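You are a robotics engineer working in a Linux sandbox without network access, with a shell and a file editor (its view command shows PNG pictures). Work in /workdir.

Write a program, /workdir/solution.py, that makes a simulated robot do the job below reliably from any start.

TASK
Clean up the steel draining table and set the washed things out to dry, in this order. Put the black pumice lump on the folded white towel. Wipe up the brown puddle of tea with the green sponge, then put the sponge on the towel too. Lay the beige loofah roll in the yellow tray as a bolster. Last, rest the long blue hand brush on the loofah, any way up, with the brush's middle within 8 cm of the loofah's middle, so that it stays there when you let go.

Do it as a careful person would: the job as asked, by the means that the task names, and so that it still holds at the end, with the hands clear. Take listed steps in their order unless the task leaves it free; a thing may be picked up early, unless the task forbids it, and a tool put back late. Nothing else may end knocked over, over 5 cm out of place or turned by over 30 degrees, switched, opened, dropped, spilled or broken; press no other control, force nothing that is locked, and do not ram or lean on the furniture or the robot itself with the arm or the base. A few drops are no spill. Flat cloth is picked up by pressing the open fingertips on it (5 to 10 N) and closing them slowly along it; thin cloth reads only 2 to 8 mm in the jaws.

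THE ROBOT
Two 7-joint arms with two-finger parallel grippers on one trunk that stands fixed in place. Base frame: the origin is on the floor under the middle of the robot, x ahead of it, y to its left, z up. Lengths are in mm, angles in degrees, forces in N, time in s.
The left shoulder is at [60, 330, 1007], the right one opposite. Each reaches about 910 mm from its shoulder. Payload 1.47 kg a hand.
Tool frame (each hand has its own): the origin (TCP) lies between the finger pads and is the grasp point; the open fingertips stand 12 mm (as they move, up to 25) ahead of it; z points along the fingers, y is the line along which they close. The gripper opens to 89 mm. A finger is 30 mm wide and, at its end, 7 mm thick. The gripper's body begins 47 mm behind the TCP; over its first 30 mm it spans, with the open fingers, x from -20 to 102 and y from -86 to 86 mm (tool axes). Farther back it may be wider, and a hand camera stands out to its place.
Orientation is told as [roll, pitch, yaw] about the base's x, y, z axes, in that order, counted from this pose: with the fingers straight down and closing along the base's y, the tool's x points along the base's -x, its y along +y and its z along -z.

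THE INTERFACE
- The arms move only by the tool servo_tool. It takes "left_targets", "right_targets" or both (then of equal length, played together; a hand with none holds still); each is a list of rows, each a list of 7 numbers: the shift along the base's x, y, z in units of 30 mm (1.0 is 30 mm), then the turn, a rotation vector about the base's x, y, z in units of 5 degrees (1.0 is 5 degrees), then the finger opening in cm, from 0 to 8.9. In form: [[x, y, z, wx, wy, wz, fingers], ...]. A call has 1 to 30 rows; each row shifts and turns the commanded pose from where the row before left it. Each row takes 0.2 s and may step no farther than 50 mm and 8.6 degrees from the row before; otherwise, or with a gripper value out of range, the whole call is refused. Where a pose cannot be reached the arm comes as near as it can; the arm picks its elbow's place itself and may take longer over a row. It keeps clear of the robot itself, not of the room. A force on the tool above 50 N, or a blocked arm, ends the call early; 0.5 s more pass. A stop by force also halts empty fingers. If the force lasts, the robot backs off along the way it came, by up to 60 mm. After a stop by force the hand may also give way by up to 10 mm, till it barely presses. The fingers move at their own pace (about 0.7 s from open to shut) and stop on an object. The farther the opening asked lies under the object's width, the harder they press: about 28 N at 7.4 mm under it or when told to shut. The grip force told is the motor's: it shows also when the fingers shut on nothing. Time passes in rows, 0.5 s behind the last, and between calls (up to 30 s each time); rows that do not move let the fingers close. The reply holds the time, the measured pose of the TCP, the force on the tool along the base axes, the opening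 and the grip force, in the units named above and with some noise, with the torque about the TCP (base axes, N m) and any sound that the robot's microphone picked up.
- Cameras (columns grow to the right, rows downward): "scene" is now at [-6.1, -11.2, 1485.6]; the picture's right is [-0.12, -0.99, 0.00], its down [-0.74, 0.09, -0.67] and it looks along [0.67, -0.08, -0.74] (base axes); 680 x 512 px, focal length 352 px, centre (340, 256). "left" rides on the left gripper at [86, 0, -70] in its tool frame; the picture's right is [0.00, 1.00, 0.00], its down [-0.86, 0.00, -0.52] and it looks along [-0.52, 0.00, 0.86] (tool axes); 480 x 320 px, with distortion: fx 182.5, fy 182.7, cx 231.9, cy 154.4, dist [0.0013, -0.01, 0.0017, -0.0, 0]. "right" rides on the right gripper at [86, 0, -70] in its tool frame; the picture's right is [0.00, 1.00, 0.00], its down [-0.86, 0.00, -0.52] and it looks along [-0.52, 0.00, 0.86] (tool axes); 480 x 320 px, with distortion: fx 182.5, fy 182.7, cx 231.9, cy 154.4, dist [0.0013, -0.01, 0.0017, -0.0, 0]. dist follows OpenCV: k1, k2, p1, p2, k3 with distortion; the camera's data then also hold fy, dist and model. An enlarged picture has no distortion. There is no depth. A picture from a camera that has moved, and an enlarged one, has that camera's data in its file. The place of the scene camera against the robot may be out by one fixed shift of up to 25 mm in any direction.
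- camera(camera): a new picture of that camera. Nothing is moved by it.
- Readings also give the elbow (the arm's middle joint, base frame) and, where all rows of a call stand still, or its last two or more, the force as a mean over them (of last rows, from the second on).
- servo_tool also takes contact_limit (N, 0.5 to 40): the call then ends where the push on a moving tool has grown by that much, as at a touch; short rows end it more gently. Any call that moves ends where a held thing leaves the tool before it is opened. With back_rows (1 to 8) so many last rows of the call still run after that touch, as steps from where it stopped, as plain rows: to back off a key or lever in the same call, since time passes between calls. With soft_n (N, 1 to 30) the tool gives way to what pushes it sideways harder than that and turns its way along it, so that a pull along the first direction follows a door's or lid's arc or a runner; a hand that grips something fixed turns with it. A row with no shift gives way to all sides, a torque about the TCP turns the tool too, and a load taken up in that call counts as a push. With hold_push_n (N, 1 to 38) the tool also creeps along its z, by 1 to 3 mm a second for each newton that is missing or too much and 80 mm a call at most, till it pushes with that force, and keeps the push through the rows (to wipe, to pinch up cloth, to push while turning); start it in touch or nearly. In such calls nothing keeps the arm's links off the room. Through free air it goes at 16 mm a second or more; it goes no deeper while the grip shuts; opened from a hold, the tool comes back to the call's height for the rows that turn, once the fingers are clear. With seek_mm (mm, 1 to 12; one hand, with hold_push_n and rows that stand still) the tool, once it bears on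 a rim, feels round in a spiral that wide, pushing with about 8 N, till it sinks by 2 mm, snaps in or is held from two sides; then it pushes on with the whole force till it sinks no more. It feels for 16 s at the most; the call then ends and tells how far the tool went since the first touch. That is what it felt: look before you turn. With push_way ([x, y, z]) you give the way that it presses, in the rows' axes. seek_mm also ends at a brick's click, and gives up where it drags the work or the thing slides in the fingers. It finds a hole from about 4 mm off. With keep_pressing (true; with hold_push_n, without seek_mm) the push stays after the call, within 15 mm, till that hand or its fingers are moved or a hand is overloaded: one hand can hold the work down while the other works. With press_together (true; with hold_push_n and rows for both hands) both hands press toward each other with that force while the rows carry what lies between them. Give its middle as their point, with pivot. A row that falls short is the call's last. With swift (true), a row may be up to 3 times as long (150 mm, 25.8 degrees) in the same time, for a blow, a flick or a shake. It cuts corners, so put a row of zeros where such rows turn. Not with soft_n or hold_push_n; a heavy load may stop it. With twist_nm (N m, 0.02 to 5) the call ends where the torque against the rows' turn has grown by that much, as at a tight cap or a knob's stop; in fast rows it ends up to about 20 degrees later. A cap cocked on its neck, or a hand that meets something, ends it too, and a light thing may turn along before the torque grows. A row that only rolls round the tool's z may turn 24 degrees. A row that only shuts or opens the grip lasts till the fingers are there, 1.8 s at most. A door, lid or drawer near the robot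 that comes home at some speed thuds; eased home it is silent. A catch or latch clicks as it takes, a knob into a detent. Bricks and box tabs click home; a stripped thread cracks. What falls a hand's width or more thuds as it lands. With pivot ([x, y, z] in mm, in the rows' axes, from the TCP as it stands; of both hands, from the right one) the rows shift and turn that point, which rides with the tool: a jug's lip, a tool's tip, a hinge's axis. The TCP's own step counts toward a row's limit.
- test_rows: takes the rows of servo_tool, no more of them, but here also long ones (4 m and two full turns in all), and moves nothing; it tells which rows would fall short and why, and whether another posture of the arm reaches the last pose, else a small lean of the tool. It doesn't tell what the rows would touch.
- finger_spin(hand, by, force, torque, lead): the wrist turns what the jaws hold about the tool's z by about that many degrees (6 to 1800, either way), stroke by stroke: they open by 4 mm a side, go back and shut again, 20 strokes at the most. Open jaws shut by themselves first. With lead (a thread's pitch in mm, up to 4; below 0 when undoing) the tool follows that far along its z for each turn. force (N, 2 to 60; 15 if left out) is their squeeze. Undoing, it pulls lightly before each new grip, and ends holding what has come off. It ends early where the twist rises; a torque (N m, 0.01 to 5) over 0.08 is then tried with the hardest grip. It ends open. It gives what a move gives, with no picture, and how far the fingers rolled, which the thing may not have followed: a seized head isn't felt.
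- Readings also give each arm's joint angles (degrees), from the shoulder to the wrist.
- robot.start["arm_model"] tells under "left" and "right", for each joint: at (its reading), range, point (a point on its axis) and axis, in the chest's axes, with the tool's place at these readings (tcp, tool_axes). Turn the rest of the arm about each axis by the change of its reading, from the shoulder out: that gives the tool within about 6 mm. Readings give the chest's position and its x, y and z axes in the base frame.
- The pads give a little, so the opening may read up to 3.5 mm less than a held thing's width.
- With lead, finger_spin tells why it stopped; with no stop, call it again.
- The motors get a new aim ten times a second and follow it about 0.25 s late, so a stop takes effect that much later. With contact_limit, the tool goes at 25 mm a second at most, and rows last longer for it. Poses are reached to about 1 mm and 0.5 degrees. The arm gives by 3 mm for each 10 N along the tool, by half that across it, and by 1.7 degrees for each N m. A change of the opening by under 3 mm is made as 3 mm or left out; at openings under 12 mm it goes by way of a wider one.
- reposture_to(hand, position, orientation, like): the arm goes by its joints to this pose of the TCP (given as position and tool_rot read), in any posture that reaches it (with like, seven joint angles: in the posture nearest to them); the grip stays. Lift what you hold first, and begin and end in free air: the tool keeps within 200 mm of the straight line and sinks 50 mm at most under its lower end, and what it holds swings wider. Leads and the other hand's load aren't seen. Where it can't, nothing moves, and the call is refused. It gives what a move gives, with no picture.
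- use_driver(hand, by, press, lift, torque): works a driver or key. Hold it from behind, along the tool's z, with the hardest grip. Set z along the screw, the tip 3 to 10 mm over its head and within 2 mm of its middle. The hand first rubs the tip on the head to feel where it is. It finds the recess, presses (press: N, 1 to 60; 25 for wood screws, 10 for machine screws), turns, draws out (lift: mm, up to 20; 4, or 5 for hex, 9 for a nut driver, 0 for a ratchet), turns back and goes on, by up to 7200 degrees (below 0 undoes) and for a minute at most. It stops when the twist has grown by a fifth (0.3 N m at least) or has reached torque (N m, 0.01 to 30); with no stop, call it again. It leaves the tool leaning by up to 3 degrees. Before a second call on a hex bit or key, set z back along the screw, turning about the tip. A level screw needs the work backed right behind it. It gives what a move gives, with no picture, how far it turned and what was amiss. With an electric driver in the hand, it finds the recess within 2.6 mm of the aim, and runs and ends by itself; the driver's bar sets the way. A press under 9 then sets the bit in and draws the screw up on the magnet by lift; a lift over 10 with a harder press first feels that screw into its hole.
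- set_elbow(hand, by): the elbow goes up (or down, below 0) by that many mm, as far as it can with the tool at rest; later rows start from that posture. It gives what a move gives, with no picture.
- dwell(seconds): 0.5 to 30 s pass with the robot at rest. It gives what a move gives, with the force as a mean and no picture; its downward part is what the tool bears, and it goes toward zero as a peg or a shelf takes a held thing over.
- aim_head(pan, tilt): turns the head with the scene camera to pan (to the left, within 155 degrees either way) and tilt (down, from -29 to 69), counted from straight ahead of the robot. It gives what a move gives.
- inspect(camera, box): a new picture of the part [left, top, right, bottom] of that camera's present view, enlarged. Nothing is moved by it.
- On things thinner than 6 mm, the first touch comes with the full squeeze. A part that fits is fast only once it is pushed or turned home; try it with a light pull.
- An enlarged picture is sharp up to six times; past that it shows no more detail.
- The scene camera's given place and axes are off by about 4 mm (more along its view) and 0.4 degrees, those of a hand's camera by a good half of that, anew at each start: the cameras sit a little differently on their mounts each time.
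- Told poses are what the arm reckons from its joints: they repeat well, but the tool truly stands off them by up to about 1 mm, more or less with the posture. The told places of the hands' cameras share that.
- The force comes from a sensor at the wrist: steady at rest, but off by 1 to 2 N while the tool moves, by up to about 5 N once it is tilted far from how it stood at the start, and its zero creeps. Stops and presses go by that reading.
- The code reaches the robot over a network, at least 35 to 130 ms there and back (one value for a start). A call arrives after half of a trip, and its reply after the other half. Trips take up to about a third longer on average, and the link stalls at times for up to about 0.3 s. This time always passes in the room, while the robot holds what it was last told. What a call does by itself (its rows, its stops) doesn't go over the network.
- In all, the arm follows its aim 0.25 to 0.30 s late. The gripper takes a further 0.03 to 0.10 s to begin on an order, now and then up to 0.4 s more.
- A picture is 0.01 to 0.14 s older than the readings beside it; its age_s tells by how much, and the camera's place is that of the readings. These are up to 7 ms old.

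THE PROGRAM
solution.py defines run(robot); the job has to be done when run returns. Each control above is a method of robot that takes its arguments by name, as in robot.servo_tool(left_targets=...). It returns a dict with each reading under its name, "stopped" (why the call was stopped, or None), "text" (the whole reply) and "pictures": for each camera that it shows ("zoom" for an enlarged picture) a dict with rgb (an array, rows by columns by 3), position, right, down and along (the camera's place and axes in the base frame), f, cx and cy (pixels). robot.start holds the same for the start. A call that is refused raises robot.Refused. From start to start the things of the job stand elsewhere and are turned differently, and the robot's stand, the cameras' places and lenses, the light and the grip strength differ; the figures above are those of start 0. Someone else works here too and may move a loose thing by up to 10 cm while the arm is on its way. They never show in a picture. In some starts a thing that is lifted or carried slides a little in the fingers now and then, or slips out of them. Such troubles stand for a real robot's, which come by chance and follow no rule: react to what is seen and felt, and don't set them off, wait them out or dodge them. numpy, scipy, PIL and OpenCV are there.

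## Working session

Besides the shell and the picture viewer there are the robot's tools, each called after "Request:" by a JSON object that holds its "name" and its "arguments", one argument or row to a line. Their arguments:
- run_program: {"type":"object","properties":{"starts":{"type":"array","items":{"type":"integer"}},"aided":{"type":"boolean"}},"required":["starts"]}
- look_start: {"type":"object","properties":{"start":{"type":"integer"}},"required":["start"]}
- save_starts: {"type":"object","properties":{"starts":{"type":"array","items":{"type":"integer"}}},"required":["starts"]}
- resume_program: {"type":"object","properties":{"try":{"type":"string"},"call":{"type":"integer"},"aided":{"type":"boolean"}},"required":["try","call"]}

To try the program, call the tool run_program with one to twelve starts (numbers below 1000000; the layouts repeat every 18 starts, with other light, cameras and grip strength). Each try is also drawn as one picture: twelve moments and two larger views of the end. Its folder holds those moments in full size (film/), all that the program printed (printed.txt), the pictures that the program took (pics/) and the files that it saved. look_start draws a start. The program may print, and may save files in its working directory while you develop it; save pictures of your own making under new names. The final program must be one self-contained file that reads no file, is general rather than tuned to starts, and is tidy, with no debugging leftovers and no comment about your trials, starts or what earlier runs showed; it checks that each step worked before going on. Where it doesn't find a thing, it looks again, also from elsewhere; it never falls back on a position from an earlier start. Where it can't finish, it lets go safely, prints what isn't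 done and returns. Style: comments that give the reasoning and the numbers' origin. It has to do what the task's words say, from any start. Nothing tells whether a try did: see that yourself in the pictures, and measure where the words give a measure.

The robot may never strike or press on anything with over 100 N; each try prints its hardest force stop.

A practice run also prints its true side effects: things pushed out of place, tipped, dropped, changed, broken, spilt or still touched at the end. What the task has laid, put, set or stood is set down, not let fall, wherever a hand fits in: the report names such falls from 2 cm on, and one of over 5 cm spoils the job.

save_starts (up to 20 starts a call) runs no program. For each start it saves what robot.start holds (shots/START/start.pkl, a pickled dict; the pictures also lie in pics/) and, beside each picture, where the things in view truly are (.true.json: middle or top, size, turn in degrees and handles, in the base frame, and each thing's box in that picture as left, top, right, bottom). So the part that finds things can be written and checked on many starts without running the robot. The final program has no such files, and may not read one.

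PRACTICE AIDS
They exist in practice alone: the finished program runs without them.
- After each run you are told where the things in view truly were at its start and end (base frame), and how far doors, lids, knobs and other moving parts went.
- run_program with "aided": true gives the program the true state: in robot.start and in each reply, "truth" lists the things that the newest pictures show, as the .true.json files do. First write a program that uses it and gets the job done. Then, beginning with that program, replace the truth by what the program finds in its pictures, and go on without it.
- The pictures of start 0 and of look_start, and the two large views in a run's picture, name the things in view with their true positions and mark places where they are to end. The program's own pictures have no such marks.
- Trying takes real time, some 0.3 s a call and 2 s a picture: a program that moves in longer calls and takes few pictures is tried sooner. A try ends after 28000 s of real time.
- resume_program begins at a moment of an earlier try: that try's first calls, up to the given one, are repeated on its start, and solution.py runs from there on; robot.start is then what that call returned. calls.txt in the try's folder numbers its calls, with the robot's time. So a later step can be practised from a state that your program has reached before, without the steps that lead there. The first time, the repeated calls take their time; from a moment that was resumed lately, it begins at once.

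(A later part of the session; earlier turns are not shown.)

```bash
cd /workdir && cat src/c_vision.py
```

```text
# ---------------------------------------------------------------------------------------------------
# Seeing
# ---------------------------------------------------------------------------------------------------

def band(value, limits, soft):
    """+1 well inside the limits, 0 on them, -1 well outside."""
    return np.clip(np.minimum(value - limits[0], limits[1] - value) / soft, -1, 1)


class View:
    """One picture, free of distortion and colour cast, with what the robot hides in it marked."""

    def __init__(self, picture, in_the_way, from_head, shift=(0, 0, 0)):
        self.from_head = from_head
        rgb, f = picture["rgb"], picture["f"]
        self.lens = np.array([[f, 0, picture["cx"] - 0.5], [0, picture.get("fy", f), picture["cy"] - 0.5], [0, 0, 1]])
        if "dist" in picture:
            rgb = cv2.undistort(rgb, self.lens, np.asarray(picture["dist"], float))
        self.rgb = rgb
        self.axes = np.array([picture["right"], picture["down"], picture["along"]], float)
        self.position = np.asarray(picture["position"], float) + shift
        self.size = np.array(rgb.shape[1::-1])
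        self.clear = rgb.any(2)
        self.hide(in_the_way)

        # Ratios of the channels do not depend on the shading. The steel, the tiles and the sink are grey
        # and fill most of any view, so the commonest ratio is the colour cast. The 8 tames dark noise.
        log = np.log(cv2.GaussianBlur(rgb.astype(np.float32), (0, 0), 0.7) + 8)
        chroma = log[..., [0, 2]] - log[..., [1]]
        sample = chroma[self.clear & (log[..., 1] > np.log(60)) & (log.max(2) < np.log(245))][::5]
        cast = np.zeros(2, np.float32)
        for radius in (0.25, 0.15, 0.1, 0.05, 0.05):
            near = sample[np.linalg.norm(sample - cast, axis=1) < radius]
            cast = np.median(near, 0) if len(near) else cast
        self.chroma, self.light = chroma - cast, log[..., 1]
        self.saturation = np.linalg.norm(self.chroma, axis=2)
        self.hue = wrap(np.degrees(np.arctan2(self.chroma[..., 0], -self.chroma[..., 1])) + 90) - 90

    def hide(self, solids):
        self.clear &= self.mask(solids, grow=2) == 0

    def set_table(self, table):
        """Mark the table top and measure brightness against its bare steel (the part without glare)."""
        self.on_table = self.mask([carried(table, ROOM[0].skin * (1, 1, 0))]) > 0
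        steel = self.light[self.on_table & self.clear & (self.saturation < 0.1)]
        self.brightness = self.light - np.percentile(steel if len(steel) > 200 else self.light, 25)
        self.matches = {}

    def project(self, points):
        seen = (np.asarray(points) - self.position) @ self.axes.T
        seen[..., 2] = np.maximum(seen[..., 2], 15)
        return (seen / seen[..., 2:] @ self.lens.T)[..., :2]

    def unproject(self, pixels, height):
        """Where the lines of sight through these pixels reach a height."""
        rays = np.c_[pixels, np.ones(len(pixels))] @ np.linalg.inv(self.lens).T @ self.axes
        return self.position + rays * (height - self.position[2]) / np.minimum(rays[:, 2:], -1e-3)

    def scale(self, point):
        """Millimetres for each pixel at a point."""
        return max((point - self.position) @ self.axes[2], 50) / self.lens[0, 0]

    def outlines(self, solids):
        solids = [points for points in solids if ((points - self.position) @ self.axes[2]).max() > 20]
        return [cv2.convexHull(self.project(points).astype(np.float32))[:, 0] for points in solids]

    def mask(self, solids, grow=0):
        mask = fill(self.outlines(solids), np.zeros(2, int), self.size)
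        return cv2.dilate(mask, np.ones((2 * grow + 1,) * 2, np.uint8))

    def match(self, colour):
        """From +1 where a pixel has the colour to -1 where it has not."""
        if colour not in self.matches:
            self.matches[colour] = np.minimum.reduce([
                band(self.hue, colour.hue, 1.7 / (self.saturation + 0.01)),    # pale colours have a vague hue
                band(self.saturation, colour.saturation, 0.06),
                band(self.brightness, np.log(colour.brightness), 0.2)]).astype(np.float32)
        return self.matches[colour]


def fill(outlines, low, high):
    """The pixels from low to high that lie within any of the outlines (drawn to a sixteenth of a pixel)."""
    mask = np.zeros((high - low)[::-1], np.uint8)
    for outline in outlines:
        cv2.fillConvexPoly(mask, np.round((outline - low) * 16).astype(np.int32), 1, shift=4)
    return mask


def skins(boxes, pose):
    return [carried(pose, box.skin) for box in boxes]


def covering(name, pose):
    return skins(SHAPES[name].solid + [STRAY_BRISTLES] * (name == "brush"), pose)


def underside(name, pose):
    return np.vstack(skins(SHAPES[name].solid, pose))[:, 2].min()


def find_table(view):
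    """The rectangle of the table's size, round the sponge or tray, that has the most contrast on its sides."""
    cell = 6.0
    steps = np.arange(-200, 1400, cell), np.arange(-1000, 1000, cell)
    grid = np.stack([*np.meshgrid(*steps, indexing="ij"), np.full((len(steps[0]), len(steps[1])), TOP)], -1)
    vivid = (view.saturation > 0.35) & ((np.abs(view.hue + 40) < 20) | (np.abs(view.hue - 25) < 8))
    layers = np.dstack([view.light, 3 * view.chroma, vivid]).astype(np.float32)
    layers[~view.clear] = np.nan
    depth, width = np.round(TABLE / cell).astype(int)

    def best_at(yaw):
        points = carried(frame(yaw=yaw), grid)
        plan = cv2.remap(layers, view.project(points).astype(np.float32), None, cv2.INTER_LINEAR,
                         borderValue=(np.nan,) * 4)
        score = 0
        for axis, length, reach in ((0, width, depth // 2), (1, depth, width // 2)):
            change = np.roll(plan[..., :3], -1, axis) - np.roll(plan[..., :3], 1, axis)
            # Hidden parts count as a middling edge; the camera's unknown shift may scale the plan by 4 %.
            edge = np.nan_to_num(np.minimum(np.linalg.norm(change, axis=2), 0.3), nan=0.1)
            edge = cv2.blur(edge, (length, 1) if axis == 0 else (1, length))
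            edge = cv2.dilate(edge, np.ones((5, 1) if axis == 0 else (1, 5), np.uint8))
            score = score + np.roll(edge, reach, axis) + np.roll(edge, -reach, axis)
        things = cv2.blur(np.nan_to_num(plan[..., 3]), (width, depth))
        facing = (grid[..., 0] > TABLE[0] / 2) & (np.abs(grid[..., 1]) < TABLE[1] / 2)   # robot at its front
        score = (score + np.minimum(things, 0.08) * 4) * (things > 0.01) * facing
        best = np.unravel_index(np.argmax(cv2.GaussianBlur(score, (0, 0), 1.5)), score.shape)
        return score[best], yaw, points[best]

    _, yaw, _ = max(map(best_at, range(-80, 81, 2)), key=lambda found: found[0])
    score, yaw, middle = max(map(best_at, yaw + np.arange(-2, 2.1, 0.5)), key=lambda found: found[0])
    return frame(middle, yaw), score


# fit: how much of the outline's visible area has the thing's colour, from -1 to 1.
# seen: how much of the outline is visible in the best of the views.
Sighting = namedtuple("Sighting", "pose fit seen")
FREEDOMS = ("x", "y", "z", "roll", "pitch", "yaw")
ON_THE_FLAT = ("x", "y", "yaw")


def within(view, evidence, solids, excused=()):
    """The evidence within the solids' outline, the number of pixels with any, and the visible share of
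    the outline. Before the excused solids the right colour counts half and a wrong one not at all."""
    outlines = view.outlines(solids)
    if not outlines:
        return 0, 0, 0
    corners = np.vstack(outlines)
    low = np.clip(corners.min(0), 0, view.size).astype(int)
    high = np.clip(corners.max(0) + 2, 0, view.size).astype(int)
    if (high <= low).any():
        return 0, 0, 0
    inside = fill(outlines, low, high) > 0
    evidence = evidence[low[1]:high[1], low[0]:high[0]][inside]
    counts = np.where(fill(view.outlines(excused), low, high)[inside], 0.5 * (evidence > 0), evidence != 0)
    share = np.count_nonzero(evidence) / max(sum(map(cv2.contourArea, outlines)), 1)
    return (evidence * counts).sum(), counts.sum(), min(share, 1)


class Fitter:
    """Lays a thing's outline over the pixels of its colour in several views at once."""

    # Things that account for pixels which have another thing's colour, or which hide it.
    MISLEADING = {"loofah": ["brush"], "tray": ["brush"], "pumice": ["dispenser", "cup"], "towel": ["pumice"],
                  "soap": ["brush"]}

    def __init__(self, name, views, others):
        self.name, self.shape, self.views, self.evidence = name, SHAPES[name], views, []
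        self.half_length = np.abs(self.shape.painted[0]).max()
        self.tray = others.get("tray")
        for view in views:
            evidence = view.match(self.shape.colour).copy()
            # What may stand in front of the thing says nothing about it.
            for cover in {GREEN, BLUE, CYAN} | ({BEIGE} if name == "tray" else set()):
                if cover != self.shape.colour:
                    evidence[(view.match(cover) > 0) & (evidence < 0)] = 0
            for other in set(self.MISLEADING.get(name, [])) & set(others):
                evidence[view.mask(covering(other, others[other]), grow=2) > 0] = 0
            if name in ("towel", "pumice"):      # off the table there are white tiles and dark corners
                beyond = ~view.on_table
                if "towel" in others:
                    beyond &= view.mask(covering("towel", shifted(others["towel"], 30 * UP))) == 0
                evidence[beyond & (evidence > 0)] = 0
            self.evidence.append(evidence * view.clear)

    def excused(self, camera, pose):
        """Where a camera may see other colours within the outline: the brush's bristles in front of its
        block, the dark holes in the loofah's end, and the walls of the tray in front of the loofah."""
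        def between(boxes, holder):
            ends = local(holder, np.array([camera, pose[:3, 3]]))
            return skins([box for box in boxes if np.prod((ends - box.middle) @ box.middle) < 0], holder)

        if self.name == "brush" and local(pose, camera)[2] < 0:
            return skins([BRISTLES], pose)
        if self.name == "loofah":
            return between(LOOFAH_ENDS, pose) + ([] if self.tray is None else between(TRAY_WALLS, self.tray))
        return []

    def sums(self, pose):
        """What `within` tells, for each view."""
        solids = [carried(pose, points) for points in self.shape.painted]
        return np.array([within(view, evidence, solids, self.excused(view.position, pose))
                         for view, evidence in zip(self.views, self.evidence)])

    def weights(self, pose):
        """Square millimetres for each pixel at table height, so that near and far views count alike."""
        return np.array([min(view.scale(view.unproject(view.project(pose[None, :3, 3]), TOP)[0]),
                             1.5 * view.scale(pose[:3, 3])) ** 2 for view in self.views])

    def area(self, pose, weights=None):
        """Square millimetres of the right colour within the outline, less those of wrong ones."""
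        return self.sums(pose)[:, 0] @ (self.weights(pose) if weights is None else weights)

    def merit(self, pose, floor):
        """For choosing between stances and heights. The brush's blue alone looks much the same whichever way
        up it is, and anything looks much the same lower down the line of sight, where it cuts into others."""
        merit = self.area(pose)
        if self.name == "brush":
            merit += 0.3 * self.weights(pose) @ [
                within(view, np.maximum(view.match(STRAW), 0) * view.clear, skins([BRISTLES], pose))[0]
                for view in self.views]
        spine = carried(pose, np.outer((-0.7, 0, 0.7), (self.half_length, 0, 0)))
        sunk = max(floor(point) or TOP for point in spine) > underside(self.name, pose) + 10
        return merit - sunk * abs(merit) / 2

    def judge(self, pose):
        sums = self.sums(pose)
        evidence, visible, _ = self.weights(pose) @ sums
        return Sighting(pose, evidence / max(visible, 1), sums[:, 2].max())

    def refine(self, pose, free=ON_THE_FLAT, step=8.0, trust=1.0, price=2.0, roll=0.0):
        """Pattern search in some of the six freedoms. It goes by the thing's own axes (levelled if it lies
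        on the flat, else rolled as given), since a step off a long thing's axis costs more than it can gain.
        A price for each millimetre keeps ends that are hidden or hard to see where they were."""
        weights = self.weights(pose) * trust
        best = self.area(pose, weights)
        while step > 0.3:
            before = best
            axes = frame(yaw=bearing(pose[:3, 0])) if free == ON_THE_FLAT else pose @ frame(roll=roll)
            for index, sign in product(map(FREEDOMS.index, free), (1, -1)):
                move, trial = axes[:3, index % 3] * sign * step, pose.copy()
                if index < 3:
                    trial[:3, 3] += move
                else:       # a turn that moves the thing's ends by the step
                    trial[:3, :3] = cv2.Rodrigues(move / self.half_length)[0] @ pose[:3, :3]
                score = self.area(trial, weights)
                if score > best + price * step:
                    pose, best = trial, score
            if best == before:
                step /= 2
        return self.judge(pose)

    def search(self, floor):
        """Try every stance and turn at the strongest patches of the colour. floor(point) is the height
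        of what a thing would lie on there, or None off the table."""
        patch = self.shape.painted[0].mean(0)
        size = np.median(np.ptp(self.shape.painted[0], axis=0))
        starts = [[] for _ in self.shape.stances]
        height = self.shape.stances[0][2, 3] + patch[2]
        for view, evidence in zip(self.views, self.evidence):
            sigma = max(0.3 * size / view.scale(view.unproject([view.size / 2], TOP)[0]), 2)
            density = cv2.GaussianBlur(np.maximum(evidence, 0), (0, 0), sigma)
            peaks = np.argwhere((density == cv2.dilate(density, np.ones((9, 9), np.uint8))) & (density > 0.12))
            peaks = peaks[np.argsort(-density[tuple(peaks.T)]), ::-1][:60]
            spots = [(pixel, level) for pixel, level in product(peaks, LEVEL.values())
                     if floor(view.unproject([pixel], level + height)[0]) == level]
            for (pixel, level), (lying, kept) in product(spots[:6], zip(self.shape.stances, starts)):
                trials = []
                for yaw in range(0, self.shape.period, 15):
                    pose = frame(level * UP, yaw) @ lying
                    middle = carried(pose, [patch])[0]
                    pose = shifted(pose, view.unproject([pixel], middle[2])[0] - middle)
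                    trials.append((self.area(pose), pose))
                kept += sorted(trials, key=lambda trial: -trial[0])[:3]
        found = [self.refine(pose, step=16) for trials in starts
                 for _, pose in sorted(trials, key=lambda trial: -trial[0])[:6]]
        return max((sighting for sighting in found if floor(sighting.pose[:3, 3])),
                   key=lambda sighting: self.merit(sighting.pose, floor), default=None)


def camera_shift(camera, pairs):
    """The shift of the head's camera that brings the places where it sees things on to those where the
    hands' cameras see them. Raising the camera draws every place towards it."""
    rows, gaps = [], []
    for by_head, by_hand in pairs:
        sight = by_head - camera
        rows.append(np.c_[np.eye(2), -sight[:2] / sight[2]])
        gaps.append((by_hand - by_head)[:2])
    rows, gaps, trust = np.array(rows), np.array(gaps), np.ones(len(pairs))
    for _ in range(10):     # a pair is good to about 4 mm; one that is far off has been moved or mistaken
        weighted = rows * trust[:, None, None]
        shift = np.linalg.solve(np.einsum("nij,nik->jk", weighted, rows) + np.eye(3) * (4 / 15) ** 2,
                                np.einsum("nij,ni->j", weighted, gaps))
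        trust = 1 / (1 + (np.linalg.norm(rows @ shift - gaps, axis=1) / 6) ** 2)
    return shift
```

```bash
cd /workdir && cat src/e_plan.py
```

```text
# ---------------------------------------------------------------------------------------------------
# Planning. All costs are on one scale: 1 is a slight drawback, 5 a serious one.
# ---------------------------------------------------------------------------------------------------

NEVER = np.inf
STAND_OFF = 90.0          # a hand comes in straight along its fingers from this far
HOVER = 60.0              # a thing comes straight down from this high: its underside clears the tray's rim
BRUSH_BALANCE = 48.0      # its centre of mass lies this far from its middle, towards the head

# tool: the TCP's pose in the thing's frame. width: the thing's width between the pads.
# squeeze: the opening to ask for. slid: how far the thing has since been seen to slide out of the hand.
Grip = namedtuple("Grip", "tool width squeeze cost slid", defaults=[0])
Hold = namedtuple("Hold", "hand grip")
Goal = namedtuple("Goal", "pose bearer cost")      # bearer: the name of what the thing is to lie on
# How to hold the thing, and what comes next: it goes to the goal, or to a meeting with a taker.
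Route = namedtuple("Route", "cost hold meeting taker goal")
NO_ROUTE = Route(NEVER, None, None, None, None)

# Poses of the brush for a hand-over, in the table's frame: over the table and low, so that it would not
# fall far if it slipped.
MEETINGS = np.array([frame(spot, yaw, 0, roll) for spot in product((-150, -80, -10), range(-200, 201, 80), (165, 205, 245))
                     for yaw in range(0, 360, 15) for roll in range(0, 360, 30)])


def other(hand):
    return HANDS[1 - HANDS.index(hand)]


def backed(tool, by):
    return shifted(tool, -by * tool[:3, 2])


def looking(position, heading, tilt=0.0):
    """A tool pose with the camera on the side of the heading and the fingers tilted that way."""
    return frame(position, heading + 180, tilt) @ FLIP


def lean(tool):
    return np.degrees(np.arccos(np.clip(-tool[2, 2], -1, 1)))


def reach(hand, poses, tools):
    """Stretch, twist and bend of an arm for each tool pose (rows) on a thing at each pose (columns).

    Stretch is the distance from the shoulder to the wrist, which lies 247 mm behind the TCP and 76 mm to
    one side; it is 649 at most. Twist is about what the last joint reads; that turns 175 either way.
    Bend is the angle between the hand and the line from the shoulder.
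    """
    shoulder = carried(inverse(poses), [SHOULDER[hand]])[:, 0]
    x, y, z = np.moveaxis(-247 * UP - carried(inverse(tools), shoulder), -1, 0)
    across = np.hypot(x, y)
    return np.hypot(z, across - 76), np.degrees(np.arctan2(y, x)), np.degrees(np.arctan2(across, z))


def reach_of(hand, tool):
    return np.ravel(reach(hand, tool[None], np.eye(4)[None]))


def strain(hand, poses, tools, most_lean=55):
    """The cost of those postures, with room left in every limit for the moves just before and after.
    At the table a hand cannot lean by more than about 55 degrees; in the air it may. With little bend the
    hand comes into line with the forearm, and the wrist may fold over the other way."""
    stretch, twist, bend = reach(hand, poses, tools)
    steep = -tools[:, :3, 2] @ poses[:, 2, :3].T > np.cos(np.radians(most_lean))
    possible = steep & (stretch > 270) & (stretch < 630) & (np.abs(twist) < 140)
    cost = ((stretch - 455) / 135) ** 6 + (twist / 100) ** 4 + (np.maximum(50 - bend, 0) / 12) ** 2
    return np.where(possible, cost, NEVER)


def crowding(margin):
    """The cost of passing this near to something. Places and sizes are known to about 3 mm."""
    return (max(12 - margin, 0) / 3.5) ** 2 if margin > -3 else NEVER


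@lru_cache(None)
def hand_balls(opening):
    return np.vstack([box.balls() for box in hand_boxes(opening)])


def arm_balls(hand, tool, opening):
    """The hand and the wrist, in the tool's frame. The wrist of an upright hand stands out towards the
    shoulder; that of a hand leaning far over may stand out on any side, as the elbow happens to go."""
    spread = (-30, 0, 30) if lean(tool) < 50 else range(0, 360, 45)
    sides = np.radians(np.add(bearing(local(tool, SHOULDER[hand])), spread))
    return np.r_[hand_balls(round(opening)), [(76 * np.cos(side), 76 * np.sin(side), -247, 72) for side in sides]]


@lru_cache(None)
def thing_balls(name):
    return np.vstack([box.balls() for box in SHAPES[name].solid])


def placed(pose, balls):
    return np.c_[carried(pose, balls[:, :3]), balls[:, 3]]


def lowest(tool, grip):
    """The height of the lowest point of the shut fingers."""
    balls = placed(tool, hand_balls(round(grip.width)))
    return (balls[:, 2] - balls[:, 3]).min()


class Obstacles:
    """Boxes at poses, and how near a set of balls comes to them."""

    def __init__(self, solids):
        self.frames = inverse(np.array([pose @ frame(box.middle) for pose, box in solids]))
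        self.radii = np.array([[box.radius] for _, box in solids])
        self.cores = np.array([[box.half - box.radius] for _, box in solids])

    def clearance(self, balls, *poses):
        balls = np.vstack([placed(pose, balls) for pose in poses])
        beyond = np.abs(carried(self.frames, balls[:, :3])) - self.cores
        distance = np.linalg.norm(np.maximum(beyond, 0), axis=-1) + np.minimum(beyond.max(-1), 0)
        return (distance - self.radii - balls[:, 3]).min()


@lru_cache(None)
def grips(name):
    """The ways to hold a thing: at a point, from a side (roll), closing along a direction (yaw), with the
    fingers' lowest corner some depth past that point, and with the hand tilted in the plane of the pads."""
    if name == "pumice":        # tips 2 mm above the table, and best across its short side
        slants = [(yaw, abs(np.sin(np.radians(yaw)))) for yaw in range(0, 360, 20)]
        ways = [((-3, 1, 0), 0, yaw, 12, 39 + 21 * slant, 25, 2 * slant ** 2) for yaw, slant in slants]
    elif name == "sponge":      # pinched by a third (7 N), with 8 mm of it free below the tips to wipe with
        ways = [((0, 0, 0), roll, yaw, depth, width, 0.64 * width, 0)
                for roll, depth, width in ((0, 8, 66), (-90, 15, 32)) for yaw in (0, 180)]
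    elif name == "loofah":      # round, so the tips go well past its axis
        ways = [((x, 0, 0), roll, yaw, depth, 61, 52, abs(x) / 25 + abs(roll) / 20 + (16 - depth) / 4)
                for x in (0, -25, 25) for roll in (0, -15, 15, -30, 30) for yaw in (0, 180) for depth in (16, 10)]
    else:                       # by the block; from the bristles' side the tips end 2 mm short of its back
        sides = (0, 0, 8, 36), (0, 180, 22, 36), (-7, 90, 12, 63), (-7, -90, 12, 63)
        ways = [((x, 0, z), roll, yaw, depth, width, width - 10, ((x - BRUSH_BALANCE) / 30) ** 2 + (width > 36) * 3)
                for x in (5, 25, 48, 68, 90) for z, roll, depth, width in sides for yaw in (0, 180)]
    thing = Obstacles([(np.eye(4), box) for box in SHAPES[name].solid])
    found = []
    for (point, roll, yaw, depth, width, squeeze, cost), tilt in product(ways, (-15, 0, 12, 22, 32, 42)):
        # The pumice narrows upwards. Tilted pads on its ends bear on the slopes and squeeze it out.
        if name == "pumice" and (tilt > 32 or tilt and width > 47):
            continue
        # The middle of a pad lies 10 mm behind its tip and 15 mm from its edges.
        pad = 10 * np.cos(np.radians(tilt)) + 15 * abs(np.sin(np.radians(tilt))) - depth
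        tool = backed(frame(point, roll=roll) @ frame(pad * UP, yaw, tilt) @ FLIP, fingertip(width) - 10)
        if thing.clearance(hand_balls(OPEN), tool) > 4:
            found.append(Grip(tool, width, squeeze, cost + (tilt / (20 if name == "pumice" else 32)) ** 2))
    return found


def release_opening(grip):
    """Wide enough to draw off any of the things: stray bristles stand 58 mm apart."""
    return np.clip(round(grip.width) + 20, 76, OPEN)


# A hand in its own frame, also drawn back by 40 mm.
PARTING_HAND = Obstacles([(frame(-by * UP), box) for by in (0, 40) for box in hand_boxes(OPEN - 20)])


def sharing(given, taken):
    """The cost of two hands on one thing, the one coming in and the other going off."""
    tool = inverse(given.tool) @ taken.tool
    margin = PARTING_HAND.clearance(hand_balls(OPEN - 20), tool, backed(tool, 40))
    return crowding(margin + 3) if margin > 3 else NEVER     # the hands know each other's place to 2 mm


def crossing(poses, *holds):
    """The cost of meeting at each pose. The arms keep apart if each wrist stays well on its own side."""
    y = {hand: poses[:, 1] @ backed(grip.tool, 247)[:, 3] for hand, grip in holds}
    return np.where(y["left"] - y["right"] > 280, 0, NEVER)


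def cheapest(costs, extra, limit=NEVER, patience=400):
    """The least cost under a limit, and its index, once extra(index, room) is added to each. That is slow,
    so it is asked for as few as possible, and told how much room there is for it."""
    best = None
    for index in np.argsort(costs)[:patience]:
        if costs[index] >= limit:
            break
        total = costs[index] + extra(index, limit - costs[index])
        if total < limit:
            limit, best = total, index
    return (NEVER if best is None else limit), best


def coordinates(tool):
    """Position, lean from the vertical (a rotation vector) and spin. Moving evenly in these never swings
    the hand further over than it is at either end."""
    axis = np.cross(tool[:3, 2], UP)
    over = axis / max(np.linalg.norm(axis), 1e-9) * lean(tool)
    upright = Rotation.from_rotvec(-over, degrees=True).as_matrix() @ tool[:3, :3] @ FLIP[:3, :3]
    return np.r_[tool[:3, 3], over, bearing(upright[:, 0])]


def ends(hand, start, goal, twist):
    """The coordinates of two poses, with the spin going the way round that the last joint allows."""
    a, b = coordinates(start), coordinates(goal)
    twist += wrap(reach_of(hand, start)[1] - twist)
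    turn = reach_of(hand, goal)[1] - twist
    b[6] = a[6] + turn + wrap(b[6] - a[6] - turn)
    return a, b


def sweep(corners, step=32.0, turn=6.5):
    """Tool poses along the lines through some coordinates, a row apart, starting and ending gently."""
    corners = np.array(corners)
    change = np.diff(corners, axis=0)
    length = np.maximum(np.linalg.norm(change[:, :3], axis=1) / step,
                        (np.linalg.norm(change[:, 3:6], axis=1) + np.abs(change[:, 6])) / turn) + 1e-6
    count = int(np.ceil(length.sum()))
    shares = np.r_[0, 0.3, 0.7, np.ones(count - 1), 0.7, 0.3] if count > 1 else np.r_[0, 1]
    at = np.cumsum(shares) / shares.sum() * length.sum()
    poses = []
    for row in np.transpose([np.interp(at, np.r_[0, np.cumsum(length)], column) for column in corners.T]):
        pose = frame(row[:3], row[6]) @ FLIP
        pose[:3, :3] = Rotation.from_rotvec(row[3:6], degrees=True).as_matrix() @ pose[:3, :3]
        poses.append(pose)
    return poses


def into_reach(hand, tool, low=290.0, high=636.0):
    """The pose, slid on the level towards or away from the shoulder until the arm reaches it."""
    for _ in range(12):
        stretch = reach_of(hand, tool)[0]
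        outwards = (backed(tool, 247)[:3, 3] - SHOULDER[hand]) * (1, 1, 0)
        tool = shifted(tool, outwards / np.linalg.norm(outwards) * (np.clip(stretch, low, high) - stretch))
    return tool


class Planner:
    """Chooses hands, grips, places and paths for one thing (or none) among all the others."""

    def __init__(self, world, name, refused=()):
        self.world, self.name, self.refused = world, name, refused
        self.solids = [(world.table, box) for box in ROOM]
        self.solids += [(pose, box) for thing, pose in world.poses.items() if thing != name
                        for box in SHAPES[thing].solid]
        self.above = lru_cache(None)(self.above)

    def above(self, floor):
        """The obstacles for a thing on some floor: all but what it lies on and what is lower still."""
        return Obstacles([(pose, box) for pose, box in self.solids
                          if carried(pose, box.skin)[:, 2].max() > floor + 8])

    def failed(self, hand, tool):
        return any(hand == tried and nearly(tool, pose, 30, 14) for tried, pose in self.refused)

    def taking(self, hold):
        """The cost of taking the thing up, and the opening that best shares the room inside and outside."""
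        pose = self.world.poses[self.name]
        tool, floor = pose @ hold.grip.tool, self.world.floor(pose[:3, 3]) or TOP
        if self.failed(hold.hand, tool) or lowest(tool, hold.grip) < floor:
            return NEVER, OPEN
        way_in = [backed(tool, by) for by in (0, 25, 55, STAND_OFF)]
        openings = {min(round(hold.grip.width) + spare, OPEN) for spare in (9, 13, 18, 24, 34)}
        margin, opening = max((min((opening - hold.grip.width) / 2,
                                   self.above(floor).clearance(arm_balls(hold.hand, tool, opening), *way_in)), opening)
                              for opening in openings)
        return crowding(margin), opening

    def leaving(self, hold, goal):
        """The cost of setting the thing down and drawing the hand away. If it has slid up in the hand, the
        fingertips touch down first, and it falls the last few millimetres."""
        tool, obstacles = goal.pose @ hold.grip.tool, self.above(LEVEL[goal.bearer])
        fall = max(LEVEL[goal.bearer] - lowest(tool, hold.grip), 0)
        if self.failed(hold.hand, tool) or fall > 15:
            return NEVER
        ways = [tool, backed(tool, 40), backed(tool, STAND_OFF), shifted(tool, HOVER * UP)]
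        margin = min(obstacles.clearance(arm_balls(hold.hand, tool, release_opening(hold.grip)), *ways),
                     obstacles.clearance(thing_balls(self.name), goal.pose, shifted(goal.pose, HOVER * UP)))
        return crowding(margin) + min(2 * fall, 5)

    def route(self, goals, hold=None, via=None):
        """The best way to one of the goals, or to a place on the table from which they are easier to reach.
        hold: how the thing is held, if it is. via: poses of which the first hand must also reach one."""
        route = self.one_leg(goals, hold, via)
        if route.cost > 9:       # a second grip and set-down are worth it only to avoid serious drawbacks
            relay = self.one_leg(self.staging(goals), hold, via, limit=route.cost - 7)
            return relay._replace(cost=relay.cost + 7) if relay.cost < NEVER else route
        return route

    def one_leg(self, goals, hold, via=None, limit=NEVER):
        """The best way to a goal that costs less than the limit. The brush may change hands twice on the
        way, which turns it over even where only one arm reaches; nothing else has room for two hands."""
        ways = grips(self.name) + ([hold.grip] if hold else [])
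        holds = [Hold(hand, grip) for hand in HANDS for grip in ways]
        tools, own = np.array([grip.tool for grip in ways]), np.array([way.grip.cost for way in holds])
        present = np.array([bool(hold) and way.grip is hold.grip for way in holds])
        hands = np.array([way.hand for way in holds])

        def strains(poses, **limits):
            return np.vstack([strain(hand, np.array(poses), tools, **limits) for hand in HANDS])

        if not goals:
            return NO_ROUTE
        if hold:
            take = np.where(present & (hands == hold.hand), 0, NEVER)
        else:
            take = own + strains([self.world.poses[self.name]])[:, 0]
            take += [self.taking(way)[0] if cost < NEVER else 0 for way, cost in zip(holds, take)]
        if via is not None:
            take += strains(via).min(1)
        leave = strains([goal.pose for goal in goals]) + [goal.cost for goal in goals]
        passes = 2 * (self.name == "brush")
        if passes:
            meetings = self.world.table @ MEETINGS
            meet = strains(meetings, most_lean=98).astype(np.float32) + (MEETINGS[:, 2, 3] - 165) / 200
        taking_over = np.where(present, NEVER, own + 3)
        # What each hold will cost at the least, with no, one and two more hand-overs allowed.
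        least = [leave.min(1)]
        for _ in range(passes):
            by_other = {other(hand): (taking_over + least[-1])[hands == hand].min() for hand in HANDS}
            least.append(np.minimum(least[0], [by_other[hand] for hand in hands]))

        @lru_cache(None)
        def set_down(k):
            return cheapest(leave[k], lambda g, _: self.leaving(holds[k], goals[g]), patience=40)

        @lru_cache(None)
        def best_meeting(k, j):
            shared = sharing(holds[k].grip, holds[j].grip)
            return (NEVER, None) if shared == NEVER else cheapest(
                meet[k] + meet[j] + shared + crossing(meetings, holds[k], holds[j]),
                lambda m, _: self.meeting(meetings[m], holds[k], holds[j]), patience=30)

        def onward(k, passes, limit):
            """The cost from a hold to the goal, if under the limit, and the hold to change to, if any."""
            def beyond_least(j, room):
                met = best_meeting(k, j)[0]
                return met + onward(j, passes - 1, room - met + least[passes - 1][j])[0] - least[passes - 1][j] \
                    if met < room else NEVER

            direct = set_down(k)[0]
            if passes:
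                cost, j = cheapest(np.where(hands != hands[k], taking_over + least[passes - 1], NEVER),
                                   beyond_least, min(limit, direct))
                if j is not None:
                    return cost, j
            return direct, None

        # Fewer hand-overs are tried first: the limit that they set cuts the longer search short.
        best = NO_ROUTE
        for n in range(passes + 1):
            cost, k = cheapest(take + least[n], lambda k, room: onward(k, n, room + least[n][k])[0] - least[n][k], limit)
            if k is not None:
                j = onward(k, n, cost - take[k] + 0.01)[1]
                limit, best = cost - 1, Route(cost, holds[k], *(
                    (None, None, goals[set_down(k)[1]]) if j is None else (meetings[best_meeting(k, j)[1]], holds[j], None)))
        return best

    def meeting(self, pose, *holds):
        """The cost of the hands' meeting with the thing at a pose. They keep 30 mm more room than at a grip."""
        margins = [self.above(0).clearance(thing_balls(self.name), pose)]
        for hand, grip in holds:
            tool = pose @ grip.tool
            if self.failed(hand, tool) or reach_of(hand, backed(tool, STAND_OFF))[0] < 310:
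                return NEVER
            margins.append(self.above(0).clearance(arm_balls(hand, tool, OPEN - 20), tool, backed(tool, STAND_OFF)))
        return crowding(min(margins) - 30)

    def staging(self, goals=None):
        """Free, dry places on the table, costed by how easily the goals are reached from them."""
        shape, balls, obstacles = SHAPES[self.name], thing_balls(self.name), self.above(TOP)
        # The brush lies on its bristles or its back; the others stay the way up that they are.
        lying = shape.stances[:2] if self.name == "brush" else [self.world.stance_of(self.name)]
        places = []
        for x, y, yaw in product(range(-220, 221, 40), range(-320, 321, 40), range(0, 360, 30)):
            for way_up in lying:
                pose = self.world.table @ frame((x, y, 0), yaw) @ way_up
                corners = carried(pose, shape.solid[0].skin[::8])
                if self.world.on_table(corners, 45) and not self.world.near_tea(corners, 30):
                    room = obstacles.clearance(balls[::3], pose)
                    if room > 20:
                        places.append(Goal(pose, "table", max(70 - room, 0) / 15))
        if not goals or not places:
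            return places
        tools, own = np.array([grip.tool for grip in grips(self.name)]), [grip.cost for grip in grips(self.name)]
        onward = np.full(len(places), NEVER)
        for hand in HANDS:
            leave = strain(hand, np.array([goal.pose for goal in goals]), tools) + [goal.cost for goal in goals]
            take = strain(hand, np.array([place.pose for place in places]), tools)
            onward = np.minimum(onward, (take + (leave.min(1) + own)[:, None]).min(0))
        return [place._replace(cost=place.cost + cost) for place, cost in zip(places, onward) if cost < NEVER]

    def vantage(self, pose):
        """The hand that can best look at a thing from 230 mm away, and its poses on either side of it.
        The fingers hide least of it if the camera faces along it."""
        level, best = frame(pose[:3, 3], bearing(pose[:3, 0])), (NEVER, None, [])
        for hand, heading, tilt in product(HANDS, range(0, 360, 30), (0, 15, 30, 45)):
            middle = level @ looking((0, 0, 0), heading, tilt) @ frame(-230 * CAMERA[:3, 2] - CAMERA[:3, 3])
            wanted = [shifted(middle, side * 100 * level[:3, 1]) for side in (1, -1)]
            tools = [into_reach(hand, tool, 310, 620) for tool in wanted]
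            cost = strain(hand, np.array(tools), np.eye(4)[None]).clip(0, 50).sum() / 4 \
                + 2 * abs(np.sin(np.radians(heading))) + (tilt / 30 - 0.5) ** 2
            for tool, ideal in zip(tools, wanted):
                margin = self.above(0).clearance(arm_balls(hand, tool, OPEN), tool)
                cost += crowding(margin - 30) + apart(tool, ideal)[0] / 15 + 20 * self.failed(hand, tool)
            best = min(best, (cost, hand, tools), key=lambda entry: entry[0])
        return best[1:]

    def strokes(self, hold, wet):
        """Lanes for the sponge (each a list of its poses) that cover the wet points and touch nothing."""
        lying, obstacles = self.world.stance_of("sponge"), self.above(TOP)
        best = NEVER, []
        for yaw, inset in product(range(0, 360, 15), (28, 38)):
            axes = frame(wet.mean(0), bearing(self.world.table[:3, 0]) + yaw)
            points = local(axes, wet)[:, :2]
            low, high = points.min(0), points.max(0)
            spread = max((high[0] - low[0]) / 2 - inset, 5)
            arm = arm_balls(hold.hand, axes @ lying @ hold.grip.tool, hold.grip.width)
            balls = np.r_[placed(hold.grip.tool, arm), thing_balls("sponge")]
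            missed, lanes, cost = np.ones(len(wet), bool), [], 0
            for x in (low[0] + high[0]) / 2 + np.linspace(-spread, spread, 2 + int(spread // 30)):
                ys = np.arange(low[1] - 20, high[1] + 30, 10)
                poses = np.array([axes @ frame((x, y, 0)) @ lying for y in ys])
                strains = strain(hold.hand, poses, hold.grip.tool[None])[0]
                free = [effort < NEVER and self.world.on_table(pose[:3, 3], 30)
                        and obstacles.clearance(balls, pose) > 7 for pose, effort in zip(poses, strains)]
                run = max(np.split(np.arange(len(ys)), np.flatnonzero(np.diff(free)) + 1),
                          key=lambda part: len(part) * free[part[0]])
                if free[run[0]]:
                    lanes.append(poses[run])
                    cost = max(cost, strains[run].max() + (len(ys) - len(run)) / 4)
                    # The pinched sponge is 100 x 44 mm; count on 8 mm less all round.
                    missed &= (np.abs(points[:, 0] - x) > 42) | (points[:, 1] < ys[run[0]] - 14) \
                        | (points[:, 1] > ys[run[-1]] + 14)
            # Strokes along the table's front edge push no tea over it.
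            cost += 60 * missed.mean() + inset / 50 + abs(np.sin(np.radians(yaw)))
            if lanes and cost < best[0]:
                best = cost, lanes
        return best[1]

    def path(self, hand, start, goal, twist, opening, load, more_solids):
        """Tool poses from start to goal that keep the hand and its load (balls in the tool's frame) 25 mm
        from everything and the wrist bent by 40 degrees, or as near to that as the two ends allow. The
        lowest and straightest way is taken."""
        obstacles = Obstacles(self.solids + more_solids)

        def clearance(pose):
            return obstacles.clearance(np.r_[arm_balls(hand, pose, opening), load], pose)

        a, b = ends(hand, start, goal, twist)
        room = clearance(start), clearance(goal)
        stretches, _, bends = np.transpose([reach_of(hand, start), reach_of(hand, goal)])

        def spare(pose):
            wanted = min(near + 0.3 * np.linalg.norm((pose - end)[:2, 3]) for near, end in zip(room, (start, goal)))
            return min(clearance(pose) - min(wanted, 25), reach_of(hand, pose)[2] - min(*bends - 5, 40))

        best = -NEVER, None
        for lift, back, level, upright in sorted(
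                product((0, 35, 70, 105, 140, 180), (0, 60, 130, 200), (0, 1), (0, 0.6)),
                key=lambda way: np.dot(way, (1, 2, abs(a[2] - b[2]) / 2, 150))):
            over = np.array([a, b])
            over[:, 2] = np.maximum(over[:, 2], level * over[:, 2].max()) + lift
            between = over.copy()
            between[:, :3] -= back * self.world.table[:3, 0]      # away from the wall and the shelf
            between[:, 3:6] *= 1 - upright
            poses = [into_reach(hand, pose, min(*stretches, 290), max(*stretches, 636))
                     for pose in sweep([a, over[0], *between, over[1], b])]
            best = max(best, (min(map(spare, poses)), poses), key=lambda entry: entry[0])
            if best[0] > -2:
                break
        return best[1] if best[0] > -15 else None
```

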